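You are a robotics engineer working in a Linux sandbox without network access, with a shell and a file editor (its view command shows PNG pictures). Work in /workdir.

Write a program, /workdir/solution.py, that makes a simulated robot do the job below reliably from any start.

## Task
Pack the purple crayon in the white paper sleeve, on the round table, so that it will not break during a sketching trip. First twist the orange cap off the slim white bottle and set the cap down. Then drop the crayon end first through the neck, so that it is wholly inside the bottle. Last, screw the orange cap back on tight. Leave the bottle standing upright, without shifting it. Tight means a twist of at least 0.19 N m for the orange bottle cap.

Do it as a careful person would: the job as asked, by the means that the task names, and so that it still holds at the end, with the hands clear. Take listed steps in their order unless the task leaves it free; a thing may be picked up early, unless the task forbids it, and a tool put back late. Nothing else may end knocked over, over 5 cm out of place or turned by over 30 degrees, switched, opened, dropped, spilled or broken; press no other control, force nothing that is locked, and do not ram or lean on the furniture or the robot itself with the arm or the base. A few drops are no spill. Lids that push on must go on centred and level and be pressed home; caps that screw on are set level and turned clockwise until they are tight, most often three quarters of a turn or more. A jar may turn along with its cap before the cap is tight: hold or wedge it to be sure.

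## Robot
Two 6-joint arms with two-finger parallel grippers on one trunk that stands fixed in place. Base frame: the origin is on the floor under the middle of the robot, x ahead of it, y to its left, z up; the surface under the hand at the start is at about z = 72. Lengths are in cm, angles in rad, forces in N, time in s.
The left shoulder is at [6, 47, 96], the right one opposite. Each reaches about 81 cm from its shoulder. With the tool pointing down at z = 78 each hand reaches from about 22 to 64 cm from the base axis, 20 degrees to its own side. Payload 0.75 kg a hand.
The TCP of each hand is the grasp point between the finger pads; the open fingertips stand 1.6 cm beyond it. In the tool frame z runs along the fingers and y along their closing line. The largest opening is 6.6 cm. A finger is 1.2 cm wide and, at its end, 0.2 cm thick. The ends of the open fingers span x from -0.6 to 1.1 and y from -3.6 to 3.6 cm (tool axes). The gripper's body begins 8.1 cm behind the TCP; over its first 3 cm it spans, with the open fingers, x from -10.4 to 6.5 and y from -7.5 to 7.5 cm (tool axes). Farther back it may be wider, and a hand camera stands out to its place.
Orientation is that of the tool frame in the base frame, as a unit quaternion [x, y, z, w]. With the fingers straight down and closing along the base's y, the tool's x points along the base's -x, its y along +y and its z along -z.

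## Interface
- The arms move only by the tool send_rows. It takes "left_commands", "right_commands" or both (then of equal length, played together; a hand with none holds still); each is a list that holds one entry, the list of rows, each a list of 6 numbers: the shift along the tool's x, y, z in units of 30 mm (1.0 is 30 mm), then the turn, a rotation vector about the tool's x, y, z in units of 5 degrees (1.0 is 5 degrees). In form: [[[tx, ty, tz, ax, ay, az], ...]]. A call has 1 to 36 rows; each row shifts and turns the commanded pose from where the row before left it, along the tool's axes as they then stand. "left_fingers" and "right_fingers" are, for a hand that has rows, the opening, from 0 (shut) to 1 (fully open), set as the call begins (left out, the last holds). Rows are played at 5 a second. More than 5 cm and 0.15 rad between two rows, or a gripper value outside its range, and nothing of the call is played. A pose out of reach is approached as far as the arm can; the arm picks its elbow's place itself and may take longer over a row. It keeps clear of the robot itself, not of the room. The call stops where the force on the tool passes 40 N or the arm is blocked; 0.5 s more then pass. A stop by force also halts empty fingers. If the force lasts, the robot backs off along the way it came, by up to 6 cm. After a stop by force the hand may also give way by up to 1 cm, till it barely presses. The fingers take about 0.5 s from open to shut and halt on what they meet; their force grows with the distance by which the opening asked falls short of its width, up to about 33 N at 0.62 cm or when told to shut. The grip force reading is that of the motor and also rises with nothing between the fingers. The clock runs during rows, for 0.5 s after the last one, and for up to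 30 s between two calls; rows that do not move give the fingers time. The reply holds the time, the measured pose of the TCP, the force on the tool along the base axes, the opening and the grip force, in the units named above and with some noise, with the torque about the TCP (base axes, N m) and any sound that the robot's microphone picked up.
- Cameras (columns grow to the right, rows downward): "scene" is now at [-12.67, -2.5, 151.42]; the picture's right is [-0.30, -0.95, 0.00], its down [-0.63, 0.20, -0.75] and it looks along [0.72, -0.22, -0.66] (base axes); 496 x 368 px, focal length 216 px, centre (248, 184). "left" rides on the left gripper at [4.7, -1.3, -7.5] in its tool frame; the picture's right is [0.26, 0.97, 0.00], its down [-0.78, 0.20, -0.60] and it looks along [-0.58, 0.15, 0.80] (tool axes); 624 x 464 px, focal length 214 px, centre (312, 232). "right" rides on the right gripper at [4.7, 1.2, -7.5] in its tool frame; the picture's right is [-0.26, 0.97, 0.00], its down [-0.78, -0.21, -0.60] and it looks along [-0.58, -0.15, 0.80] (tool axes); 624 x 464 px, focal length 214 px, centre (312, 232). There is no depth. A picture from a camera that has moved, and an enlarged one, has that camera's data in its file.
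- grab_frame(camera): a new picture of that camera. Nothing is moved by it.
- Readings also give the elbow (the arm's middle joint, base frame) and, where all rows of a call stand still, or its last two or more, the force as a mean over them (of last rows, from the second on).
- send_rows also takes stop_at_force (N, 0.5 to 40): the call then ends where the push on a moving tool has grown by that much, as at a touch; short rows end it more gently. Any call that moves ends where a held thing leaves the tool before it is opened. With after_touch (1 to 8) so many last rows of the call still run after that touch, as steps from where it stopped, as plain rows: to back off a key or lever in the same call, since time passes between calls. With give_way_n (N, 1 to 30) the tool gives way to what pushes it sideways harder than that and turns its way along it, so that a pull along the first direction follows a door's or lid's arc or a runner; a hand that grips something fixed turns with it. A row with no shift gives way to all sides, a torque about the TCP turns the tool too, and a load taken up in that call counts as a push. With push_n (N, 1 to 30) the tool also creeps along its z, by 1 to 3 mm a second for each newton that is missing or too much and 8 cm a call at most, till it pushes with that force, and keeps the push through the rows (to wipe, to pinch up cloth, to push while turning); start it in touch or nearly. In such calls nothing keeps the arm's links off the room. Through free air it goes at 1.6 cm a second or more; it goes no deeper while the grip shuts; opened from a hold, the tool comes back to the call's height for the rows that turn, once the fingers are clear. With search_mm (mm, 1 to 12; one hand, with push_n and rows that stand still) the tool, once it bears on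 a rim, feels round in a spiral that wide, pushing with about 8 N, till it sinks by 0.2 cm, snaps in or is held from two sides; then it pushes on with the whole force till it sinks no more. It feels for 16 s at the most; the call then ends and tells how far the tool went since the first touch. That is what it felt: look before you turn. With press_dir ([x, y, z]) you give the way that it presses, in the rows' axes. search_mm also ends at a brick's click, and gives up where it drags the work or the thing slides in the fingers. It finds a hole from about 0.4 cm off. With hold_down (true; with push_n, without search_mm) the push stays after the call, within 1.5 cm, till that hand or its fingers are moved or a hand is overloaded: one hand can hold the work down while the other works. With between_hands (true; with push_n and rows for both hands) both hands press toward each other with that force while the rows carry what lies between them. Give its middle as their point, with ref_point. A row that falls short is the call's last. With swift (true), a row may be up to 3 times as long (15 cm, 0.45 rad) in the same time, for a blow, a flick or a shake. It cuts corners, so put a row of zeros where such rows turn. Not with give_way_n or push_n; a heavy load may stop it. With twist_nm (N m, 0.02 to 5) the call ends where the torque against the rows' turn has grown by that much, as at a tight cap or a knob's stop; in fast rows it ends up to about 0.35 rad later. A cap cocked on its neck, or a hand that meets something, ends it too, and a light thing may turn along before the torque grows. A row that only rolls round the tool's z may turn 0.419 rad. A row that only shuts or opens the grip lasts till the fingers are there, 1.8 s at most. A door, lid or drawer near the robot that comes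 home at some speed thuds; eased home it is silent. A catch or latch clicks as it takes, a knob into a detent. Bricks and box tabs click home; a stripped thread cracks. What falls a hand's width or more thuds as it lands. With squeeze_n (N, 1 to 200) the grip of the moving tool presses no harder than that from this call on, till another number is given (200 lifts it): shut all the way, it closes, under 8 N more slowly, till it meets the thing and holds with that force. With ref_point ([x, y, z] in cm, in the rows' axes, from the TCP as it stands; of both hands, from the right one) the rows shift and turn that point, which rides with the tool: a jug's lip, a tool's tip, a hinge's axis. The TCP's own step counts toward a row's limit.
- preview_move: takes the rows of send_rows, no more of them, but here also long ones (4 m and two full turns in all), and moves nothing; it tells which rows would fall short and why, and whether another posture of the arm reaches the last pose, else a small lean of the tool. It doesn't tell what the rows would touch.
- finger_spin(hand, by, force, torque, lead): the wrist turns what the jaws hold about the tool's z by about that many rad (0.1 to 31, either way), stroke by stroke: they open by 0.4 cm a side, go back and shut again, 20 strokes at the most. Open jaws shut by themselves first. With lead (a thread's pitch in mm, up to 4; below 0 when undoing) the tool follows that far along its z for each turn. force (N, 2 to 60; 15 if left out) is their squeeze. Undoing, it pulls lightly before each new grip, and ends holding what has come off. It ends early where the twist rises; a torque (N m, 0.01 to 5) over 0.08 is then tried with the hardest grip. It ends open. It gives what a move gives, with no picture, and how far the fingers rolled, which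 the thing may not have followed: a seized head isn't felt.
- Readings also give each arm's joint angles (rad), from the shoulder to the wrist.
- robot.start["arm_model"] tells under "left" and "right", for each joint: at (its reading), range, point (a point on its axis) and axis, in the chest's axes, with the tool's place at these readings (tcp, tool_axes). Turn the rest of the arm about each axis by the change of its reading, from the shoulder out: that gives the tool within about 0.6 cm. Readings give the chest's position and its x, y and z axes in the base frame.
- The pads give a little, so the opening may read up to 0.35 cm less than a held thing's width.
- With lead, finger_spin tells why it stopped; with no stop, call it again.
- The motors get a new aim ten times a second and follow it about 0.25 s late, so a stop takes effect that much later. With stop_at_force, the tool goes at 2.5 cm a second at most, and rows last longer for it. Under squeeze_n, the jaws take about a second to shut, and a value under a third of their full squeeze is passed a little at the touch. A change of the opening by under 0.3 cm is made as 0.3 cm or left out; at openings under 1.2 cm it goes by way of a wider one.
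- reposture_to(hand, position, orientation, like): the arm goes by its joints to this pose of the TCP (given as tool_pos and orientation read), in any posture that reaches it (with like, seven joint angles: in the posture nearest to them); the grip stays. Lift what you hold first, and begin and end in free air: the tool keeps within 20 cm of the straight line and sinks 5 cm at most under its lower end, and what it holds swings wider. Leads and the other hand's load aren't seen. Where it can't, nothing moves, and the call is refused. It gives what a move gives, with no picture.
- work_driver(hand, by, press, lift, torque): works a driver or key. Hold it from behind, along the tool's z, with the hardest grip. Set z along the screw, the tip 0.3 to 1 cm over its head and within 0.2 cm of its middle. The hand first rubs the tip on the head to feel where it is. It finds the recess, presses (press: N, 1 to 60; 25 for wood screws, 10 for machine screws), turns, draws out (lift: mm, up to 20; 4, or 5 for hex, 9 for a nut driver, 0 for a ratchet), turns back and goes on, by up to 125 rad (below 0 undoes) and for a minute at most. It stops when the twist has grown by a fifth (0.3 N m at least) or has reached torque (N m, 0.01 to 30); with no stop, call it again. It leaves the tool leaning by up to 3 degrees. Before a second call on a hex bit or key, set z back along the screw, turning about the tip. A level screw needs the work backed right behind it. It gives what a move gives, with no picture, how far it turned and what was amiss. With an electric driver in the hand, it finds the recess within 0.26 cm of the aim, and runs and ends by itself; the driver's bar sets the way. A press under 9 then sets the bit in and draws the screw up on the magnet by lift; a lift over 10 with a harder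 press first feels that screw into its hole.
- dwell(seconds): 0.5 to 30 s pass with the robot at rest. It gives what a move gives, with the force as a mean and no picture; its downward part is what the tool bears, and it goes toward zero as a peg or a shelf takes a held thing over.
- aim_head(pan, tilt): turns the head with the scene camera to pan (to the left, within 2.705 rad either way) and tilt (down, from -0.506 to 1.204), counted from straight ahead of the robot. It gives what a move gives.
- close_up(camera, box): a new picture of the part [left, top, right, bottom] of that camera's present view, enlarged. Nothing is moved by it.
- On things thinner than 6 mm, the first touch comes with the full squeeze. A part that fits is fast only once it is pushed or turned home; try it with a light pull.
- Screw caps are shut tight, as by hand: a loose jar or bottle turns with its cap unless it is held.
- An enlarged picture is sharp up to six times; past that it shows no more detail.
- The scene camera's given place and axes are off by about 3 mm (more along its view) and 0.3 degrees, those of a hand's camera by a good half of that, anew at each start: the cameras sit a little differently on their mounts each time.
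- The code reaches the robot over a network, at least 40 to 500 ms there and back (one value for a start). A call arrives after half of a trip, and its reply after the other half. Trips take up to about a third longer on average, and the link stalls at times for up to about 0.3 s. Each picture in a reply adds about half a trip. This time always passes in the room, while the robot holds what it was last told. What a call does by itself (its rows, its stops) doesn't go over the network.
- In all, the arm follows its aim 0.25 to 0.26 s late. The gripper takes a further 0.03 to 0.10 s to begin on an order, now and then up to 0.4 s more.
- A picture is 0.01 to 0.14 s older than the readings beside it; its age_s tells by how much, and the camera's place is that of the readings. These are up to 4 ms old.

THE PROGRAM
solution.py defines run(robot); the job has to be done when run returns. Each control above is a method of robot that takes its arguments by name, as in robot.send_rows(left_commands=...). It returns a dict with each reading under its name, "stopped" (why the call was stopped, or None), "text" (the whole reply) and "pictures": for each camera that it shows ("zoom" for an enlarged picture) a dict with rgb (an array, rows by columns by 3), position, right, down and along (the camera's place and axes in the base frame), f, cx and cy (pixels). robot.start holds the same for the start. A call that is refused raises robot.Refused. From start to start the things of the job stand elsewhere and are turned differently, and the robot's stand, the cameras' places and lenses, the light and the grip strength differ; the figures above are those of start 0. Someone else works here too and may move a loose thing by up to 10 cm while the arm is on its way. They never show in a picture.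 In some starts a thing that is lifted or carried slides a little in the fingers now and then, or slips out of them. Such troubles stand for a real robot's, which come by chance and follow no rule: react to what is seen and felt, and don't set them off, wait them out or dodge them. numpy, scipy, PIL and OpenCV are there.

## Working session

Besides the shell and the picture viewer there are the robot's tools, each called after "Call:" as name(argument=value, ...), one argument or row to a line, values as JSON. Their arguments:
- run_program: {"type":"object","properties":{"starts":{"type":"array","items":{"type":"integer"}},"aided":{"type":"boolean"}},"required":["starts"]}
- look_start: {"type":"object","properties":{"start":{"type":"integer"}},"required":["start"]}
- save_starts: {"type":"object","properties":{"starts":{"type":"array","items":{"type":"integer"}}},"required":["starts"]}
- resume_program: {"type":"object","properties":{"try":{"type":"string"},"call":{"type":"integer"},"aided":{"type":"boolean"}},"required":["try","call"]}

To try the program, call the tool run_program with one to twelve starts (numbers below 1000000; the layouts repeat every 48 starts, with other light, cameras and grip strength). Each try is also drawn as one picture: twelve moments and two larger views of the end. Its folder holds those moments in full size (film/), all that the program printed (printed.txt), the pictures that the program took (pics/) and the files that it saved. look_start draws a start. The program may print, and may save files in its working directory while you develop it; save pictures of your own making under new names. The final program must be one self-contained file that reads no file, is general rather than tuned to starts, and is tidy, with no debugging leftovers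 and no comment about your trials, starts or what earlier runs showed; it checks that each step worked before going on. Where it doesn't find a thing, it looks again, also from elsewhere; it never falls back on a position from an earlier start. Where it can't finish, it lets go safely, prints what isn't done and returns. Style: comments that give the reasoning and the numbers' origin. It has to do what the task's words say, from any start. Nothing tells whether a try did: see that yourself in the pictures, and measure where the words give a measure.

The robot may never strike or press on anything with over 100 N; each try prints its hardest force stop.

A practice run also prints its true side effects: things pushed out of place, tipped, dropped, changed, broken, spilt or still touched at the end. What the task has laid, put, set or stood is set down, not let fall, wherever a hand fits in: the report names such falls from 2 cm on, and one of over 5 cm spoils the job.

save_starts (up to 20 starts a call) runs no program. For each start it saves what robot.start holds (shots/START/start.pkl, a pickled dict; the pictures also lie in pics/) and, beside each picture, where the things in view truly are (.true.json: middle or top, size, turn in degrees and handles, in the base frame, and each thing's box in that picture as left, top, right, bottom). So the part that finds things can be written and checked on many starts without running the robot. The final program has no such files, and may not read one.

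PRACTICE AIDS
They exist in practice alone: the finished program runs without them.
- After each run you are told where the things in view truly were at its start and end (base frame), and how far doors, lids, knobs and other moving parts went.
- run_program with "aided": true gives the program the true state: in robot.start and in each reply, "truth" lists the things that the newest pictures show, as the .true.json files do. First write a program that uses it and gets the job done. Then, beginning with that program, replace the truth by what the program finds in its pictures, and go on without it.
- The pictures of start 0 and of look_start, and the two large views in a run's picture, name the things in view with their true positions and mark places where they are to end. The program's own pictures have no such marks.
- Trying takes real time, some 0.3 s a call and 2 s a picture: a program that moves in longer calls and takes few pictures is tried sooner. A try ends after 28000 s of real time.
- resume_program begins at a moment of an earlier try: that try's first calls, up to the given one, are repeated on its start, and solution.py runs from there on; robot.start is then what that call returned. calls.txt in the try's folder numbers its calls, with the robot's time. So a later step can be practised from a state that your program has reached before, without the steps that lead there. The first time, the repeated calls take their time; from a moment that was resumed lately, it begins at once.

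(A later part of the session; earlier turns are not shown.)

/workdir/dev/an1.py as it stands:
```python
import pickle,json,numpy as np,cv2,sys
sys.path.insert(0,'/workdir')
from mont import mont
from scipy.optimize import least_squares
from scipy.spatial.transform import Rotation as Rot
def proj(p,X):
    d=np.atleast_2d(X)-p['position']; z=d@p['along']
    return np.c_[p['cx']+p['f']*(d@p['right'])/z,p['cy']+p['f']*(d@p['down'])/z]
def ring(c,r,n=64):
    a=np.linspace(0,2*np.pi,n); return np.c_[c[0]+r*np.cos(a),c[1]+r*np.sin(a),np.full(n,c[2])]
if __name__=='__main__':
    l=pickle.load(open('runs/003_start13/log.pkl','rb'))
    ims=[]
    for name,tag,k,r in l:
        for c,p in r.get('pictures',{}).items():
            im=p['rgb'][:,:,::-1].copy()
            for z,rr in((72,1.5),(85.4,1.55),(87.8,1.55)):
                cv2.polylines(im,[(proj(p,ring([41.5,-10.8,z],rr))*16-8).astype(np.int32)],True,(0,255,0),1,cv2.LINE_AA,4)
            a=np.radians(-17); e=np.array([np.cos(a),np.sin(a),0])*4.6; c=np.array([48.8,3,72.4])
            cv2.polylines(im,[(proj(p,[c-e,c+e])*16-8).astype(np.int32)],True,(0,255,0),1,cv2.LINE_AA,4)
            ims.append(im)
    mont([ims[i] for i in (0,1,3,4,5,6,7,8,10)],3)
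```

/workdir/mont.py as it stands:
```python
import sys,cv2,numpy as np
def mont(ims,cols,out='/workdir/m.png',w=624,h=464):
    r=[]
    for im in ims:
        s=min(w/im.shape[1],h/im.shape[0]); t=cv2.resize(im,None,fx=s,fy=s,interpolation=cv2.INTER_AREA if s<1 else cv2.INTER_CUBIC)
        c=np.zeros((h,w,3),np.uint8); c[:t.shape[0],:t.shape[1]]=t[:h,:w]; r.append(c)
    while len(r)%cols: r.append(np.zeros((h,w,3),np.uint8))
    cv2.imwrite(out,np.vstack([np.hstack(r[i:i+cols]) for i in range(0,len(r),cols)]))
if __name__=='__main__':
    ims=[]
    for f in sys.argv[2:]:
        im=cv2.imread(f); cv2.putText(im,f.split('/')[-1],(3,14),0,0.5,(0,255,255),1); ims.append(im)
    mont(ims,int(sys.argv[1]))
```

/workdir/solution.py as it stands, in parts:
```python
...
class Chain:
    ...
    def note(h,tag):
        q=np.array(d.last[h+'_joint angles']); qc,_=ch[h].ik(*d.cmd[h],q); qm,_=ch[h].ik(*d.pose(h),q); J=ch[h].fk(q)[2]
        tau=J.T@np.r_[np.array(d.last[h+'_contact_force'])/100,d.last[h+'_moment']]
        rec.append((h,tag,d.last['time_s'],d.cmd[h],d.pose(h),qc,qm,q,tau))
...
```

View /workdir/m.png

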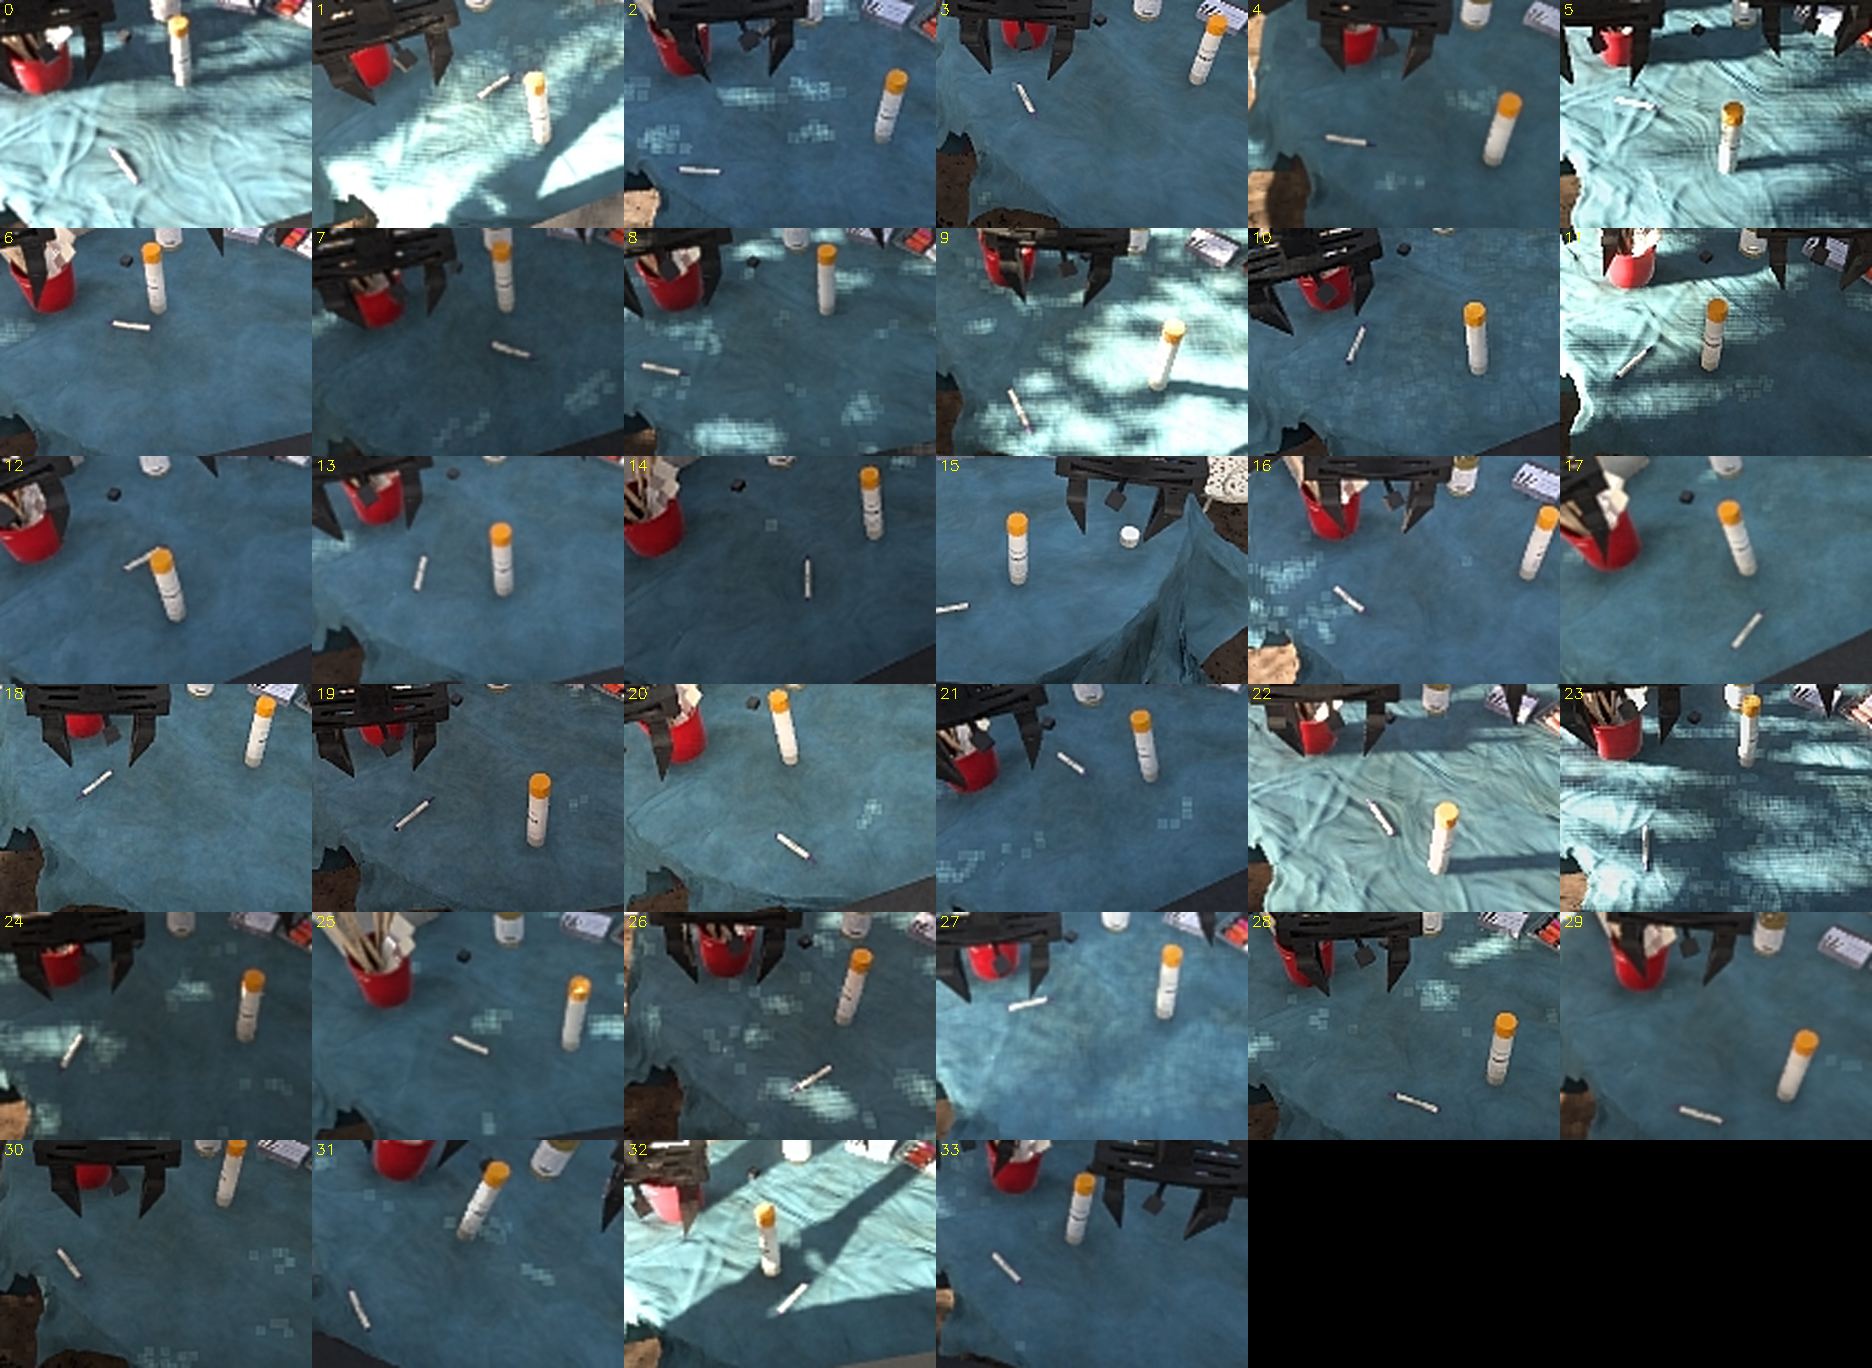

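```bash
cd /workdir; cat > dev/an3.py <<'E'
import pickle,json,numpy as np,cv2,sys
sys.path.insert(0,'/workdir'); sys.path.insert(0,'/workdir/dev')
from mont import mont
from an1 import proj
from scipy.spatial.transform import Rotation as Rot
np.set_printoptions(suppress=True,precision=4,linewidth=200)
ims=[]
for h in ('left','right'):
  P=[]
  for s in range(34):
    st=pickle.load(open(f'shots/{s}/start.pkl','rb'))
    p=st['pictures'][h]; R=Rot.from_quat(st[h+'_orientation']).as_matrix(); t=np.array(st[h+'_tool_pos'])
    P.append(np.r_[R.T@(p['position']-t),R.T@p['right'],R.T@p['down'],R.T@p['along'],p['f'],p['cx'],p['cy']])
    if s<12:
        im=cv2.resize(p['rgb'][140:260,210:420,::-1],None,fx=3,fy=3,interpolation=cv2.INTER_CUBIC)
        for X in ([1.1,3.3,1.6],[-0.6,3.3,1.6],[1.1,-3.3,1.6],[-0.6,-3.3,1.6],[0,3.3,1.6],[0,-3.3,1.6]):
            u=(proj(p,t+R@X)[0]-[210,140])*3; cv2.circle(im,tuple(u.astype(int)),2,(0,255,0),-1)
        ims.append(im)
  print(h,np.mean(P,0),np.std(P,0))
mont(ims,4,w=470,h=270)
E
python3 dev/an3.py
```

```text
left [  4.716   -1.2492  -7.5846   0.2563   0.9666  -0.0001  -0.7758   0.2056  -0.5966  -0.5766   0.153    0.8025 213.6    312.     232.    ] [0.052  0.0482 0.0155 0.001  0.0003 0.0011 0.0011 0.0011 0.0014 0.0014 0.0008 0.001  0.     0.     0.    ]
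right [  4.7105   1.2546  -7.4741  -0.2559   0.9667   0.0002  -0.7758  -0.2053  -0.5966  -0.5767  -0.1529   0.8025 213.6    312.     232.    ] [0.0392 0.0421 0.0171 0.001  0.0003 0.001  0.0007 0.0011 0.0009 0.001  0.0009 0.0007 0.     0.     0.    ]
```

View /workdir/m.png

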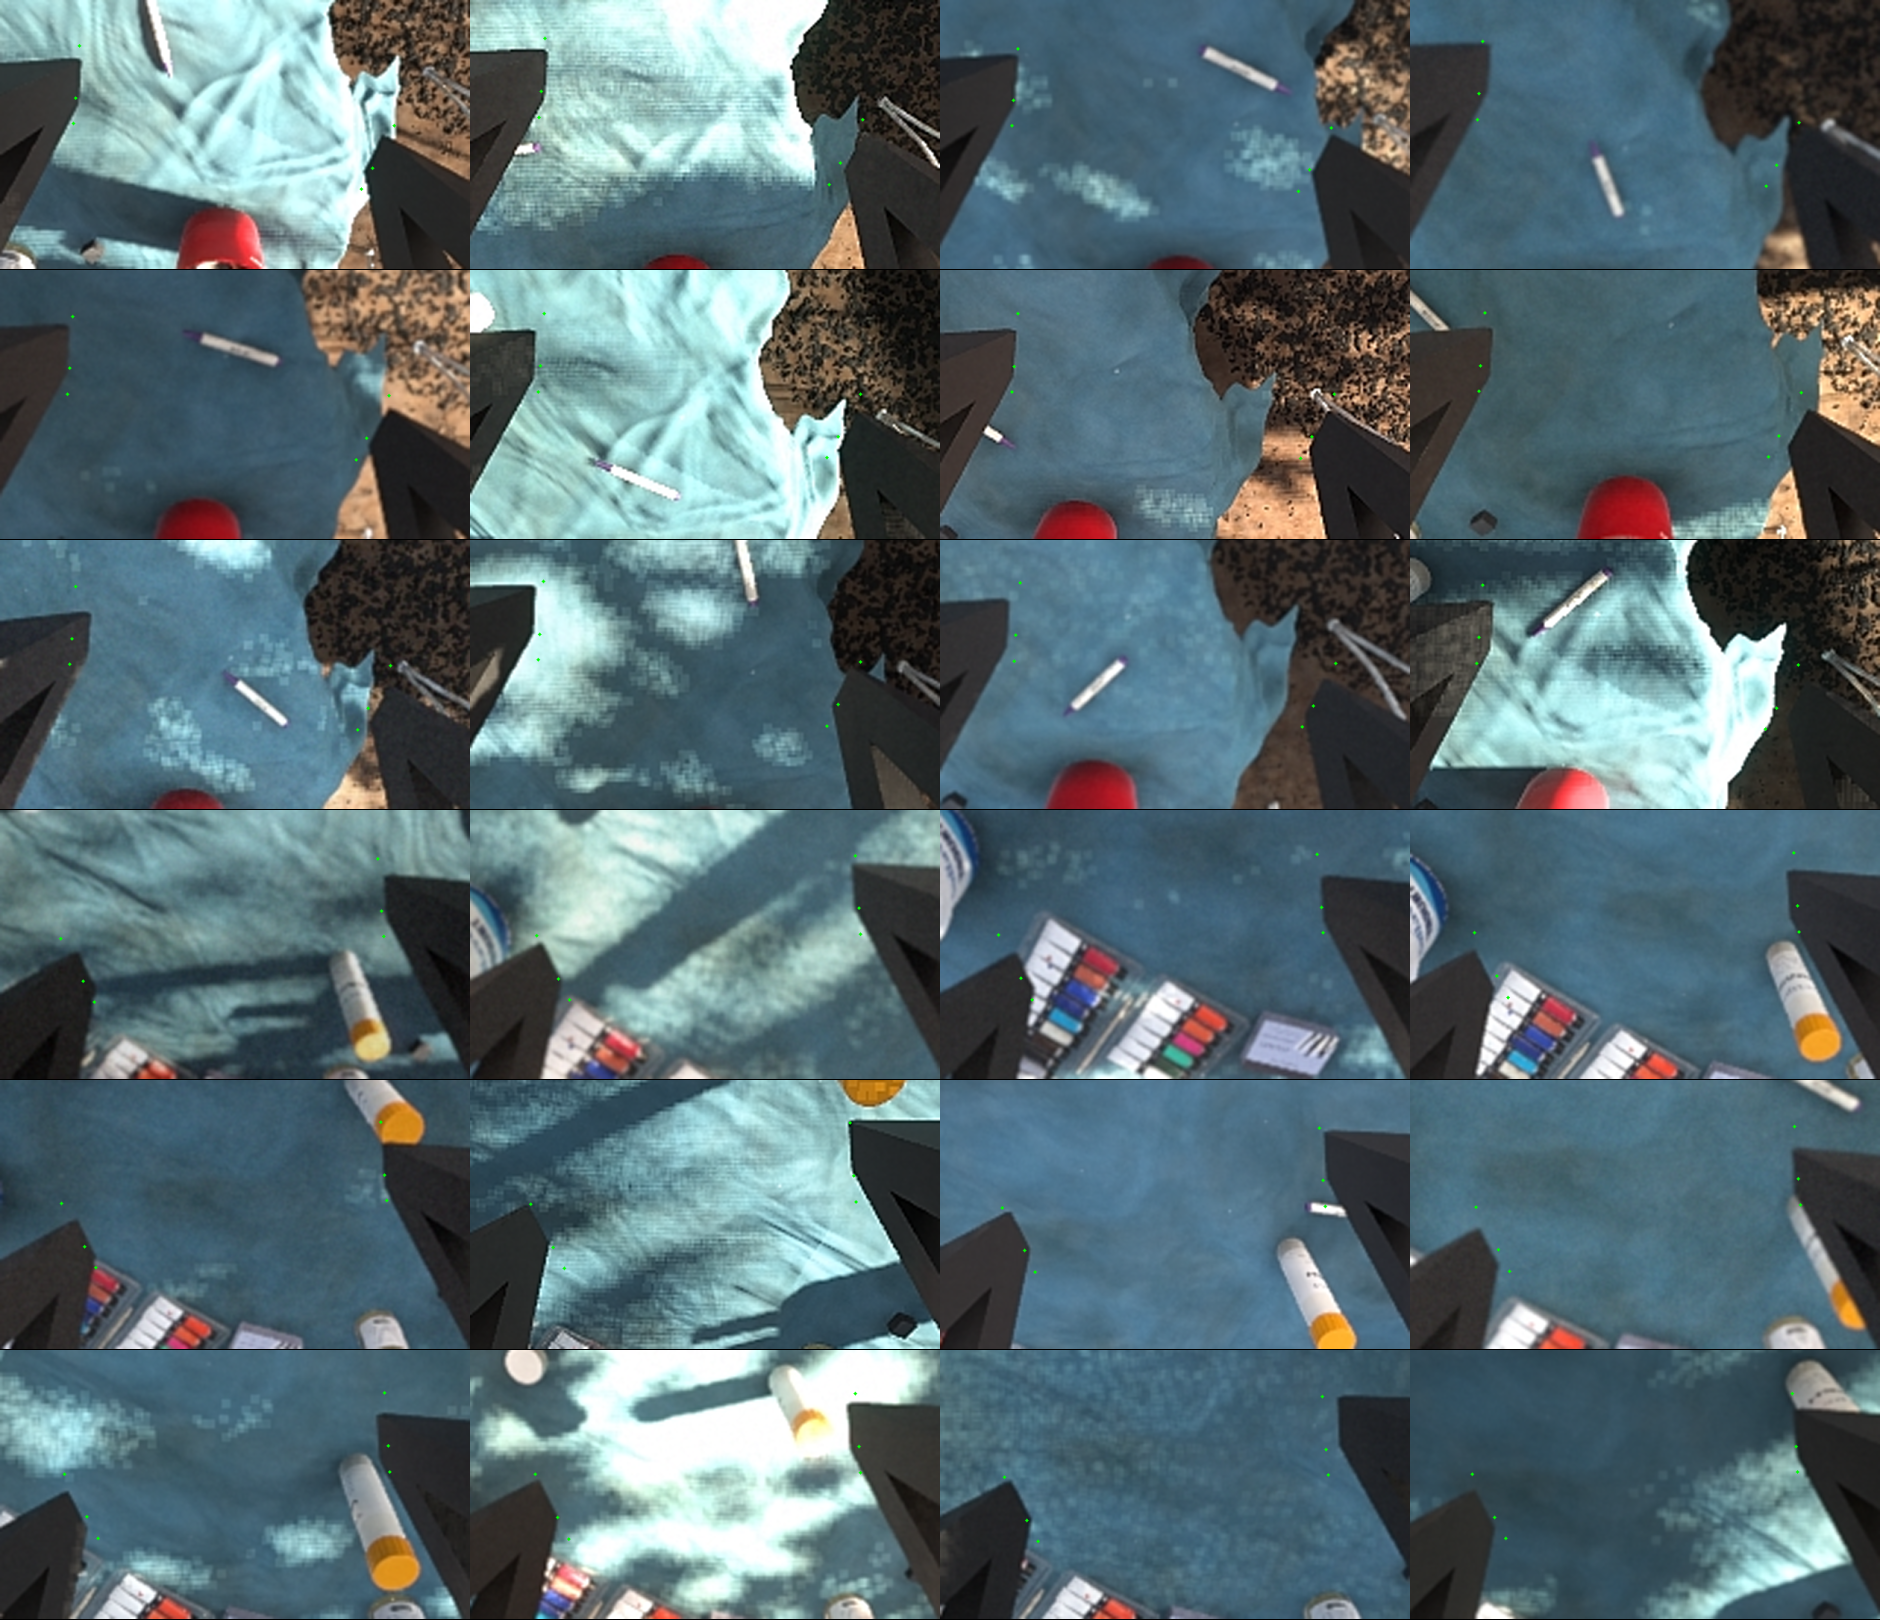

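```bash
mkdir -p /workdir/src; cd /workdir; cat > src/a_head.py <<'E'
import cv2
import numpy as np
from scipy.ndimage import map_coordinates
from scipy.spatial.transform import Rotation

norm = np.linalg.norm
UP = np.array([0.0, 0.0, 1.0])
TABLE = 72.0

BODY = np.array([(0, 1.35), (0.15, 1.5), (12.2, 1.5), (13.0, 1.15)])
CAP = np.array([(0, 1.55), (2.3, 1.55), (2.4, 1.45)])
CAP_SEAT = 13.4


def unit(v):
    return np.asarray(v, float) / norm(v)


def turn(rotvec):
    return cv2.Rodrigues(np.asarray(rotvec, float))[0]


def rotvec(matrix):
    return Rotation.from_matrix(matrix).as_rotvec()


def frame(z, x):
    """Axes (as columns) with z as given and x as near to the given one as can be."""
    z = unit(z)
    x = unit(x - z * np.dot(x, z))
    return np.column_stack([x, np.cross(z, x), z])


def square_to(axis):
    """Two unit vectors square to the axis and to each other."""
    return frame(axis, np.eye(3)[np.argmin(np.abs(axis))]).T[:2]


def bend(a, b):
    """The smallest rotation that takes direction a to direction b."""
    cross = np.cross(unit(a), unit(b))
    return turn(cross / max(norm(cross), 1e-9) * np.arctan2(norm(cross), unit(a) @ unit(b)))


def angle(a, b):
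    return np.degrees(np.arccos(np.clip(unit(a) @ unit(b), -1, 1)))
E
cat > src/b_vision.py <<'E'


class View:
    """A picture with its pinhole camera."""

    def __init__(self, picture):
        self.rgb = np.asarray(picture["rgb"], np.float32)
        self.eye = np.asarray(picture["position"], float)
        self.axes = np.array([picture["right"], picture["down"], picture["along"]], float)
        self.f = picture["f"]
        self.centre = np.array([picture["cx"], picture["cy"]]) - 0.5   # pixel centres are whole numbers
        self.size = np.array(self.rgb.shape[1::-1])

    def pixel(self, points):
        local = (np.asarray(points) - self.eye) @ self.axes.T
        return self.centre + self.f * local[..., :2] / np.maximum(local[..., 2:], 0.5)

    def ray(self, uv):
        flat = (np.asarray(uv) - self.centre) / self.f
        return np.concatenate([flat, np.ones_like(flat[..., :1])], -1) @ self.axes

    def scale(self, point):
        """Pixels per cm at that point."""
        return self.f / max((point - self.eye) @ self.axes[2], 0.5)

    def holds(self, uv, margin=0):
        return np.all((uv >= margin) & (uv <= self.size - 1 - margin), -1)

    def sample(self, uv, image=None):
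        image = self.rgb if image is None else image
        uv = np.asarray(uv, np.float32)
        out = cv2.remap(image, uv.reshape(-1, uv.shape[-2], 2), None, cv2.INTER_LINEAR,
                        borderMode=cv2.BORDER_REPLICATE)
        return out.reshape(uv.shape[:-1] + image.shape[2:])


def pale(rgb):
    r, g, b = np.moveaxis(rgb, -1, 0)
    return np.minimum((r + 8) / (0.6 * g + 0.4 * b + 8), 1.1)


def orange(rgb):
    r, g, b = np.moveaxis(rgb, -1, 0)
    return np.clip((np.minimum(r, 2.0 * g) - b) / (r + 25), 0, 0.7)


def rings(base, axis, profile, count=72):
    phi = np.arange(count) * 2 * np.pi / count
    circle = np.column_stack([np.cos(phi), np.sin(phi)]) @ square_to(axis)
    return np.vstack([base + s * axis + r * circle for s, r in profile])


def outline(view, base, axis, parts, gap=5.0):
    """Points on the visible outline: places, outward normals in the picture, part numbers."""
    found = []
    for number, (profile, _) in enumerate(parts):
        points = rings(base, axis, profile)
        hull = cv2.convexHull(view.pixel(points).astype(np.float32), returnPoints=False)[:, 0]
        points = points[np.append(hull, hull[0])]
        uv = view.pixel(points)
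        side = np.diff(uv, axis=0)
        length = np.maximum(norm(side, axis=1), 1e-6)
        ends = np.append(0, np.cumsum(length))
        at = np.arange(0, ends[-1], max(gap, ends[-1] / 400))
        i = np.searchsorted(ends, at, side="right") - 1
        share = (at - ends[i]) / length[i]
        depth = np.maximum((points - view.eye) @ view.axes[2], 0.5)
        share = share * depth[i] / (share * depth[i] + (1 - share) * depth[i + 1])
        place = points[i] + share[:, None] * (points[i + 1] - points[i])
        normal = np.column_stack([side[i, 1], -side[i, 0]]) / length[i, None]
        seen = view.holds(view.pixel(place), 4)
        # a point is hidden where its line of sight passes through another part
        sight = place[:, None] + np.linspace(0, 1, 150)[:, None] * (view.eye - place)[:, None] - base
        height = sight @ axis
        radius = norm(sight - height[..., None] * axis, axis=-1)
        for other, (shape, _) in enumerate(parts):
            if other != number:
                seen &= ~np.any(radius < np.interp(height, *shape.T, left=-1, right=-1) + 0.04, 1)
        found.append((place[seen], normal[seen], np.full(seen.sum(), number)))
    return [np.concatenate(column) for column in zip(*found)]


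def find_edges(view, uv, normal, look, reach):
    """How far out along each normal the thing's colour ends, and how clear that edge is."""
    steps = np.arange(-int(reach) - 5, int(reach) + 6)
    tangent = normal[:, ::-1] * [-1, 1]
    strip = np.mean([view.sample(uv[:, None] + steps[:, None] * normal[:, None] + k * tangent[:, None])
                     for k in (-1.5, -0.5, 0.5, 1.5)], 0)
    inner = (strip[:, 2:-8] + strip[:, 3:-7]) / 2
    outer = (strip[:, 7:-3] + strip[:, 8:-2]) / 2
    contrast = look(inner) - look(outer)
    slope = norm(strip[:, 6:-4] - strip[:, 4:-6], axis=-1)
    rows = np.arange(len(uv))
    score = np.maximum(contrast, 0) * np.sqrt(slope)
    best = np.argmax(score * (1 - 0.3 * (steps[5:-5] / max(reach, 1)) ** 2), 1)
    # to a fraction of a pixel: the middle of the step from the inner to the outer colour
    change = (inner - outer)[rows, best]
    near = strip[rows[:, None], best[:, None] + np.arange(2, 9)]
    fall = np.maximum(-np.diff(np.einsum("nkc,nc->nk", near, change), axis=1), 0) ** 2 + 1e-9
    offset = steps[5:-5][best] + fall @ np.arange(-2.5, 3) / fall.sum(1)
    return offset, contrast[rows, best], inner[rows, best]


def fit(view, base, axis, parts, reach=0.6, free=(2.0, 2.0, 0.1), hidden=None):
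    """Refine the pose of a turned shape on its outline."""
    base0, axis0 = base, axis
    reach = reach * view.scale(base + axis * np.mean([p[:, 0].mean() for p, _ in parts]))
    for reach in np.maximum(reach * np.array([1, 0.7, 0.4, 0.2, 0.1, 0.05]), 3):
        place, normal, part = outline(view, base, axis, parts)
        if hidden is not None:
            keep = ~hidden(view, place)
            place, normal, part = place[keep], normal[keep], part[keep]
        if len(place) < 10:
            return None
        uv = view.pixel(place)
        offset, weight = np.zeros((2, len(place)))
        for number, (_, look) in enumerate(parts):
            mine = part == number
            if mine.any():
                offset[mine], contrast, colour = find_edges(view, uv[mine], normal[mine], look, reach)
                bright = colour[:, 0] > 0.4 * np.median(colour[:, 0])
                weight[mine] = np.clip((contrast - 0.03) / 0.12, 0, 1) * bright
        across = square_to(axis)
        moves = [np.broadcast_to(e, place.shape) for e in np.eye(3)]
        moves += [np.outer((place - base) @ axis, e) - np.outer((place - base) @ e, axis) for e in across]
        jac = np.column_stack([np.sum((view.pixel(place + 1e-3 * m) - uv) * normal, 1) / 1e-3 for m in moves])
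        prior = np.diag(1 / np.square([free[0], free[0], free[1], free[2], free[2]]))
        back = np.append(base0 - base, across @ (axis0 - axis))
        step = np.zeros(5)
        for width in np.geomspace(reach, max(reach / 6, 0.7), 8):
            w = weight / (1 + ((offset - jac @ step) / width) ** 2) ** 2
            info = jac.T @ (w[:, None] * jac) / 4 + prior
            step = np.linalg.solve(info, jac.T @ (w * offset) / 4 + prior @ back)
        base, axis = base + step[:3], unit(axis + step[3:] @ across)
    good = (weight > 0.3) & (np.abs(offset - jac @ step) < 1.5)
    return dict(base=base, axis=axis, share=[good[part == k].mean() if np.any(part == k) else 0 for k in range(len(parts))],
                sigma=np.sqrt(np.diag(np.linalg.inv(info))), dbg=(uv, normal, offset, weight, good, place, part))
E
cat > dev/vis.py <<'E'
import sys,pickle,numpy as np,cv2
sys.path.insert(0,'/workdir')
from mont import mont
np.set_printoptions(suppress=True,precision=3,linewidth=200)
def load(*names):
    g={}
    exec(compile(''.join(open(f'/workdir/src/{n}.py').read() for n in names),'src','exec'),g); return g
def draw(view,r,txt=''):
    im=np.ascontiguousarray(view.rgb[:,:,::-1].astype(np.uint8))
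    if r is not None:
        uv,n,off,w,good=r['dbg'][:5]
        for u,nn,o,ww,g in zip(uv,n,off,w,good):
            cv2.circle(im,tuple(((u+(nn*o if g else 0))*16).astype(int)),16,(0,255,0) if g else (0,0,255),-1,cv2.LINE_AA,4)
    cv2.putText(im,txt,(3,14),0,0.5,(0,255,255),1)
    return im
def pics(run):
    return [(tag,c,p,r) for name,tag,k,r in pickle.load(open(f'/workdir/runs/{run}/log.pkl','rb')) for c,p in r.get('pictures',{}).items()]
E
cat > dev/an4.py <<'E'
from vis import *
globals().update(load('a_head','b_vision'))
P=pics('003_start13')+pics('004_start13')
parts=[(BODY,pale),(CAP+[CAP_SEAT,0],orange)]
ims=[]
for i,init in ((0,[0,0,0]),(3,[0,0,0]),(4,[0,0,0]),(5,[0,0,0]),(6,[0,0,0]),(8,[-1.5,-.8,0]),(11,[-.8,-.4,0]),(12,[-.8,-.4,0]),(15,[0,0,0])):
    v=View(P[i][2]); r=fit(v,np.array([41.5,-10.8,72])+init,UP,parts,reach=0.8)
    print(i,r['base'],r['base']+15.8*r['axis'],np.degrees(r['axis'][:2]),np.array(r['share']),r['sigma'])
    ims.append(draw(v,r,str(i)))
mont(ims,3)
E
cd dev; time python3 an4.py
```

```text
0 [ 41.377 -10.759  72.372] [ 41.227 -10.773  88.172] [-0.544 -0.052] [1. 1.] [0.401 0.072 0.607 0.004 0.01 ]
3 [ 41.032 -10.578  71.967] [ 41.382 -10.81   87.761] [ 1.271 -0.84 ] [1. 1.] [0.132 0.129 0.351 0.01  0.011]
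4 [ 41.025 -10.576  71.948] [ 41.383 -10.811  87.742] [ 1.298 -0.855] [1.    0.981] [0.018 0.019 0.053 0.001 0.002]
5 [ 41.128 -10.629  71.951] [ 41.484 -10.865  87.746] [ 1.291 -0.854] [1. 1.] [0.102 0.097 0.178 0.007 0.008]
6 [ 41.125 -10.629  71.936] [ 41.484 -10.863  87.73 ] [ 1.302 -0.848] [0.77  0.856] [0.014 0.015 0.027 0.001 0.001]
8 [ 40.326 -12.155  73.19 ] [ 40.252 -12.111  88.99 ] [-0.268  0.159] [0.826 0.984] [0.092 0.137 0.018 0.008 0.005]
11 [ 40.168 -11.885  71.585] [ 40.347 -12.12   87.382] [ 0.647 -0.853] [0.705 0.818] [0.126 0.222 0.07  0.012 0.021]
12 [ 39.983 -11.58   71.458] [ 40.3   -12.008  87.249] [ 1.149 -1.553] [0.609 0.796] [0.14  0.234 0.115 0.012 0.02 ]
15 [ 41.15  -10.634  71.964] [ 41.501 -10.851  87.759] [ 1.272 -0.785] [1. 1.] [0.107 0.1   0.183 0.007 0.009]
real	0m1.552s
user	0m1.176s
sys	0m0.260s
```

View /workdir/m.png

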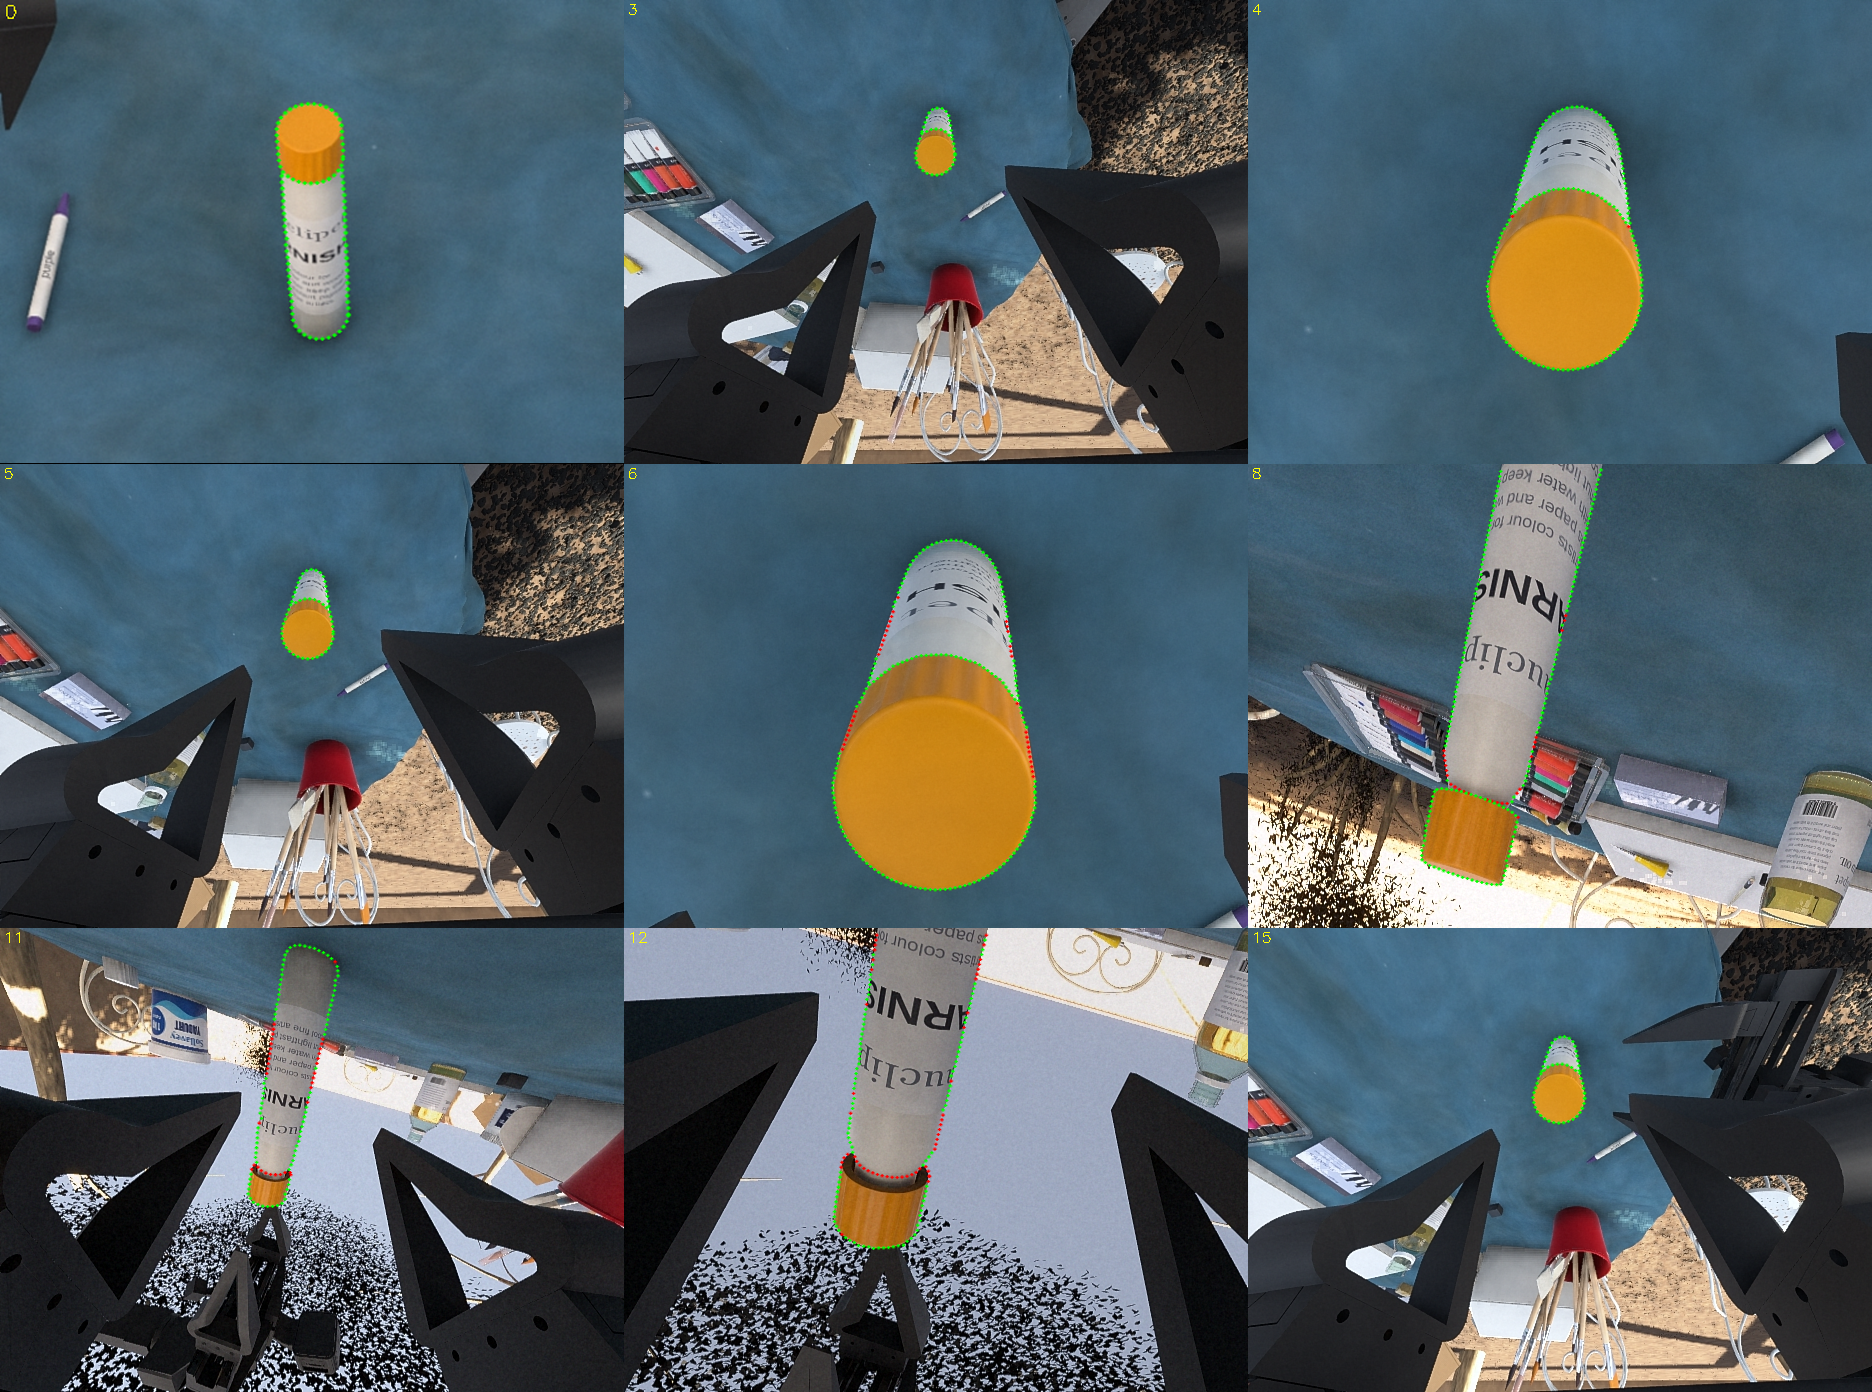

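```bash
cd /workdir; cat > src/c_arm.py <<'E'


class Link:
    """The robot's calls; keeps the newest readings."""

    def __init__(self, robot):
        self.robot = robot
        self.now = dict(robot.start)

    def __call__(self, name, **arguments):
        reply = getattr(self.robot, name)(**arguments)
        self.now.update({key: value for key, value in reply.items() if value is not None})
        return reply


class Arm:
    def __init__(self, link, hand):
        self.link, self.hand = link, hand
        model, chest = link.now["arm_model"][hand], np.array(link.now["chest position"])
        self.live = [0, 1, 3, 4, 5, 6]
        self.at = np.array(model["at"])[self.live]
        self.limits = np.array(model["range"])[self.live].T
        self.points = np.array(model["point"])[self.live] + chest
        self.axes = np.array([unit(model["axis"][i]) for i in self.live])
        self.tool = np.array(model["tcp"]) + chest, turn(rotvec(np.array(model["tool_axes"]).T))
        self.shoulder = self.points[1]
        self.aim = self.pose
        self.learnt = np.zeros((2, 6))
        picture = link.now["pictures"][hand]
        place, axes = self.pose
        self.lens = axes.T @ (picture["position"] - place)
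        self.lens_axes = np.array([picture[k] for k in ("right", "down", "along")]) @ axes
        self.picture = picture

    def read(self, name):
        return self.link.now[f"{self.hand}_{name}"]

    @property
    def pose(self):
        return np.array(self.read("tool_pos")), Rotation.from_quat(self.read("orientation")).as_matrix()

    @property
    def joints(self):
        return self.solve(*self.pose, np.array(self.read("joint angles"))[self.live])[0]

    def forward(self, q):
        rotation, shift = np.eye(3), np.zeros(3)
        axes, points = np.zeros((2, 6, 3))
        for i in range(6):
            axes[i], points[i] = rotation @ self.axes[i], rotation @ self.points[i] + shift
            step = turn(self.axes[i] * (q[i] - self.at[i]))
            shift = shift + rotation @ (self.points[i] - step @ self.points[i])
            rotation = rotation @ step
        return rotation @ self.tool[0] + shift, rotation @ self.tool[1], axes, points

    def solve(self, place, axes, q):
        for _ in range(60):
            p, r, joint_axes, points = self.forward(q)
            error = np.append(place - p, 20 * cv2.Rodrigues(axes @ r.T)[0][:, 0])
            if norm(error) < 2e-3:
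                break
            jac = np.vstack([np.cross(joint_axes, p - points).T, 20 * joint_axes.T])
            step = np.linalg.solve(jac.T @ jac + 0.05 * np.eye(6), jac.T @ error)
            q = np.clip(q + step * min(1, 0.3 / np.abs(step).max()), *self.limits)
        return q, norm(error)

    def band(self, q):
        place, _, axes, points = self.forward(q)
        middle = np.array([0, -0.020, -0.005, 0, -0.004, 0])
        half = np.array([0.0035, 0.019, 0.009, 0.004, 0.005, 0.004])
        return np.array([middle - half, middle + half]) + self.learnt

    def rows_to(self, poses):
        rows = []
        for place, axes in poses:
            p, r = self.aim
            spin = rotvec(r.T @ axes)
            count = int(max(norm(place - p) / 4.5, norm(spin) / 0.14)) + 1
            for i in range(count):
                shift = (r @ turn(spin * i / count)).T @ (place - p) / count
                rows.append([float(v) for v in np.append(shift / 3.0, np.degrees(spin / count) / 5.0)])
            self.aim = place, axes
        return rows

    def send(self, rows, fingers=None, **options):
        if fingers is not None:
            options[f"{self.hand}_fingers"] = float(np.clip(fingers / 6.6, 0, 1))
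        for i in range(0, len(rows), 36):
            reply = self.link("send_rows", **{f"{self.hand}_commands": [rows[i:i + 36]]}, **options)
            if reply["stopped"]:
                break
        return reply

    def line(self, place, axes=None, step=2.0, learn=True, **options):
        p, r = self.pose
        axes = r if axes is None else axes
        spin = rotvec(r.T @ axes)
        count = int(max(norm(place - p) / step, norm(spin) / 0.1)) + 1
        path = [self.joints]
        for share in np.arange(1, count + 1) / count:
            q, miss = self.solve(p + share * (place - p), r @ turn(share * spin), path[-1])
            assert miss < 0.3, "reach"
            path.append(q)
        aims, side = [], np.full(6, 0.5)
        for q0, q1 in zip(path, path[1:]):
            side = np.where(np.abs(q1 - q0) * count > 8e-4, q1 > q0, side)
            low, high = self.band(q1)
            lead = low + side * (high - low)
            aims += [q0 + lead] * (not aims) + [q1 + lead]
        aims += [aims[-1], aims[-1], path[-1] + (low + high) / 2]
        reply = self.send(self.rows_to([self.forward(q)[:2] for q in aims]), **options)
        q = self.joints
        self.link.note('edge', self.hand, path[0], path[-2], path[-1], side, lead, q, learn, self.learnt.copy())
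        if learn and not reply["stopped"]:
            short = path[-1] - q
            for j in np.flatnonzero(side != 0.5):
                stuck = abs(q[j] - path[0][j]) < 5e-4
                self.learnt[int(side[j]), j] += np.clip(short[j] * (2.0 if stuck else 0.8), -0.012, 0.012)
        return reply

    def settle(self, place, axes=None, within=0.1, tries=4, **options):
        axes = self.pose[1] if axes is None else axes
        for _ in range(tries):
            self.line(place, axes, **options)
            p, r = self.pose
            print('    settle', self.hand, (p - place).round(2), np.degrees(rotvec(r @ axes.T)).round(2))
            if norm(p - place) < within and norm(rotvec(r.T @ axes)) < within * 0.07:
                break

    def swing(self, q):
        place, axes = self.forward(q + self.band(q).mean(0))[:2]
        self.link("reposture_to", hand=self.hand, position=[float(v) for v in place],
                  orientation=[float(v) for v in Rotation.from_matrix(axes).as_quat()],
                  like=[float(v) for v in np.insert(q, 2, 0.0)])
        self.aim = place, axes

    def outward(self, place):
        return unit((place - self.shoulder) * [1, 1, 0])

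    def pitched(self, place, pitch):
        out, a = self.outward(place), np.radians(pitch)
        return frame(out * np.cos(a) - UP * np.sin(a), -out * np.sin(a) - UP * np.cos(a))

    def posture(self, place, axes, wrist):
        out = self.outward(place - 20 * axes[:, 2])
        return self.solve(place, axes, np.array([np.arctan2(out[1], out[0]) * self.axes[0, 2], 0.4, 1.4, 0, wrist, 0]))

    def look(self, points, margin=0.12):
        place, axes = self.pose
        right, down, along = self.lens_axes @ axes.T
        whole = View(dict(self.picture, position=place + axes @ self.lens, right=right, down=down, along=along))
        return close_up(self.link, self.hand, whole, points, margin)


def close_up(link, camera, whole, points, margin):
    uv = whole.pixel(points)
    low, high = uv.min(0) - margin * whole.f, uv.max(0) + margin * whole.f
    half = whole.size * np.clip(np.max((high - low) / whole.size), 1 / 6, 1) / 2
    middle = np.clip((low + high) / 2, half, whole.size - half)
    box = [int(round(v)) for v in np.append(middle - half, middle + half)]
    return View(link("close_up", camera=camera, box=box)["pictures"]["zoom"])


def snap(view, base, axis, parts, swing=0.14, twist=0.1, hidden=None):
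    """Coarse search: the turn of the camera that lays the outline on the clearest edges."""
    place, normal, part = outline(view, base, axis, parts)
    if hidden is not None:
        keep = ~hidden(view, place)
        place, normal, part = place[keep], normal[keep], part[keep]
    if len(place) < 10:
        return base, axis
    thin = slice(None, None, len(place) // 120 + 1)
    place, normal, part = place[thin], normal[thin], part[thin]
    middle = place.mean(0)
    blur = max(1.5, 0.2 * min(p[:, 1].max() for p, _ in parts) * view.scale(middle))
    slopes = []
    for _, look in parts:
        smooth = cv2.GaussianBlur(look(view.rgb).astype(np.float32), (0, 0), blur)
        slopes.append(np.dstack(np.gradient(smooth)[::-1]) * blur * 2.5)
    along = unit(middle - view.eye)
    grid = np.arange(-swing, swing + 1e-6, max(blur / view.f, swing / 25))
    pairs = np.stack(np.meshgrid(grid, grid), -1).reshape(-1, 2)
    best = (-np.inf, None)
    for roll in np.linspace(-twist, twist, 7):
        turns = Rotation.from_rotvec(pairs @ square_to(along) + roll * along).as_matrix()
        uv = view.pixel(view.eye + np.einsum("kij,nj->kni", turns, place - view.eye))
        score = np.zeros(len(turns))
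        for number, slope in enumerate(slopes):
            mine = part == number
            if mine.any():
                edge = -np.sum(view.sample(uv[:, mine], slope) * normal[mine], -1)
                score += np.sum(np.clip(edge, -0.05, 0.2) * view.holds(uv[:, mine]), 1)
        score *= 1 - 0.1 * np.sum(pairs ** 2, 1) / swing ** 2
        if score.max() > best[0]:
            best = score.max(), turns[score.argmax()]
    return view.eye + best[1] @ (base - view.eye), best[1] @ axis
E
cat > dev/harness.py <<'E'


import pickle as _pk, time as _tm
np.set_printoptions(suppress=True, precision=2, linewidth=200)
class Rec:
    def __init__(s, robot):
        s._r = robot; s.start = robot.start; s.Refused = robot.Refused; s.log = [('start','',{},dict(robot.start))]; s.notes = []
    def __getattr__(s, name):
        f = getattr(s._r, name)
        def g(**k):
            r = f(**k)
            s.log.append((name, '', k, {a: (b if a != 'pictures' else {c: dict(d) for c, d in b.items()}) for a, b in r.items()}))
            extra = [l for l in r['text'].split('\n') if not l.startswith(('left_', 'right_', 'chest', 'head', 'time')) and 'joints allow' not in l and 'of its own' not in l and name!='grab_frame']
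            if extra or r.get('stopped'): print('  #%d %s' % (len(s.log) - 1, name), r.get('stopped'), extra)
            return r
        return g
    def save(s):
        _pk.dump(s.log, open('log.pkl', 'wb')); _pk.dump(s.notes, open('notes.pkl', 'wb'))
def _note(s, *a): s.robot.notes.append((len(s.robot.log) - 1,) + a)
Link.note = _note
def truth(r): return {x['name']: x for x in r['truth']}
def state(arm, tag=''):
    print('#%d' % (len(arm.link.robot.log) - 1), tag, arm.hand, 't', arm.link.now['time_s'], 'pos', arm.pose[0], 'F', arm.read('contact_force'), 'M', arm.read('moment'), 'w', arm.read('grip_width'), arm.read('grip_force'), 'q', arm.read('joint angles'))
E
cat > dev/e3.py <<'E'

CAPPED=[(BODY,pale),(CAP+[CAP_SEAT,0],orange)]
def see(arm,base,axis,parts,coarse=True):
    v=arm.look(rings(base,axis,np.vstack([p for p,_ in parts]),8),0.14 if coarse else 0.05)
    if coarse: base,axis=snap(v,base,axis,parts)
    r=fit(v,base,axis,parts)
    p,R=arm.pose
    print('see',arm.hand,r['base'],'top',r['base']+15.8*r['axis'],'tilt',np.degrees(r['axis'][:2]),np.array(r['share']),'in tool: foot',R.T@(r['base']-p),'axis',np.degrees(R.T@r['axis']))
    return r['base'],r['axis']
def run(robot):
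    robot=Rec(robot); link=Link(robot)
    try:
        T=truth(robot.start); b=np.array(T['empty varnish bottle']['centre']); b[2]=72
        L,R=Arm(link,'left'),Arm(link,'right')
        scene=View(robot.start['pictures']['scene'])
        Rr=R.pitched(b,90); R.swing(R.posture(b+[0,0,22],Rr,1.4)[0]); R.settle(b+[0,0,21],Rr)
        rb,ra=see(R,b,UP,CAPPED)
        Rl=L.pitched(b,10); v=L.outward(b)
        L.swing(L.posture(b+[0,0,20]-14*v,Rl,-0.8)[0])
        L.settle(b+[0,0,9]-7*v,Rl,within=0.3)
        lb,la=see(L,b,UP,CAPPED)
        for i in range(2):
            L.settle(lb+8*la,bend(UP,la)@Rl,step=1.0)
            lb,la=see(L,lb,la,CAPPED,i==0)
        L.send([[0.]*6]*6,fingers=0,squeeze_n=30); state(L,'held')
        lb,la=see(L,lb,la,CAPPED,False)
        rb,ra=see(R,rb,ra,CAPPED,False)
        for i in range(2):
            R.settle(rb+15.0*ra,bend(UP,ra)@Rr,step=1.0)
            rb,ra=see(R,rb,ra,CAPPED,False)
        close_up(link,'scene',scene,[b,b+[0,0,25]],0.03)
        state(R,'before')
        r=link('finger_spin',hand='right',by=-12.0,force=25,lead=-3); state(R,'spun'); state(L); print(truth(link.now) if 'truth' in link.now else '')
        close_up(link,'scene',scene,[b,b+[0,0,25]],0.03)
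        L.look([lb+13*la,lb+17*la]); R.look([rb,rb+15*ra])
    finally: robot.save()
E
cat src/a_head.py src/b_vision.py src/c_arm.py dev/harness.py dev/e3.py > solution.py
```

```text
(no output)
```

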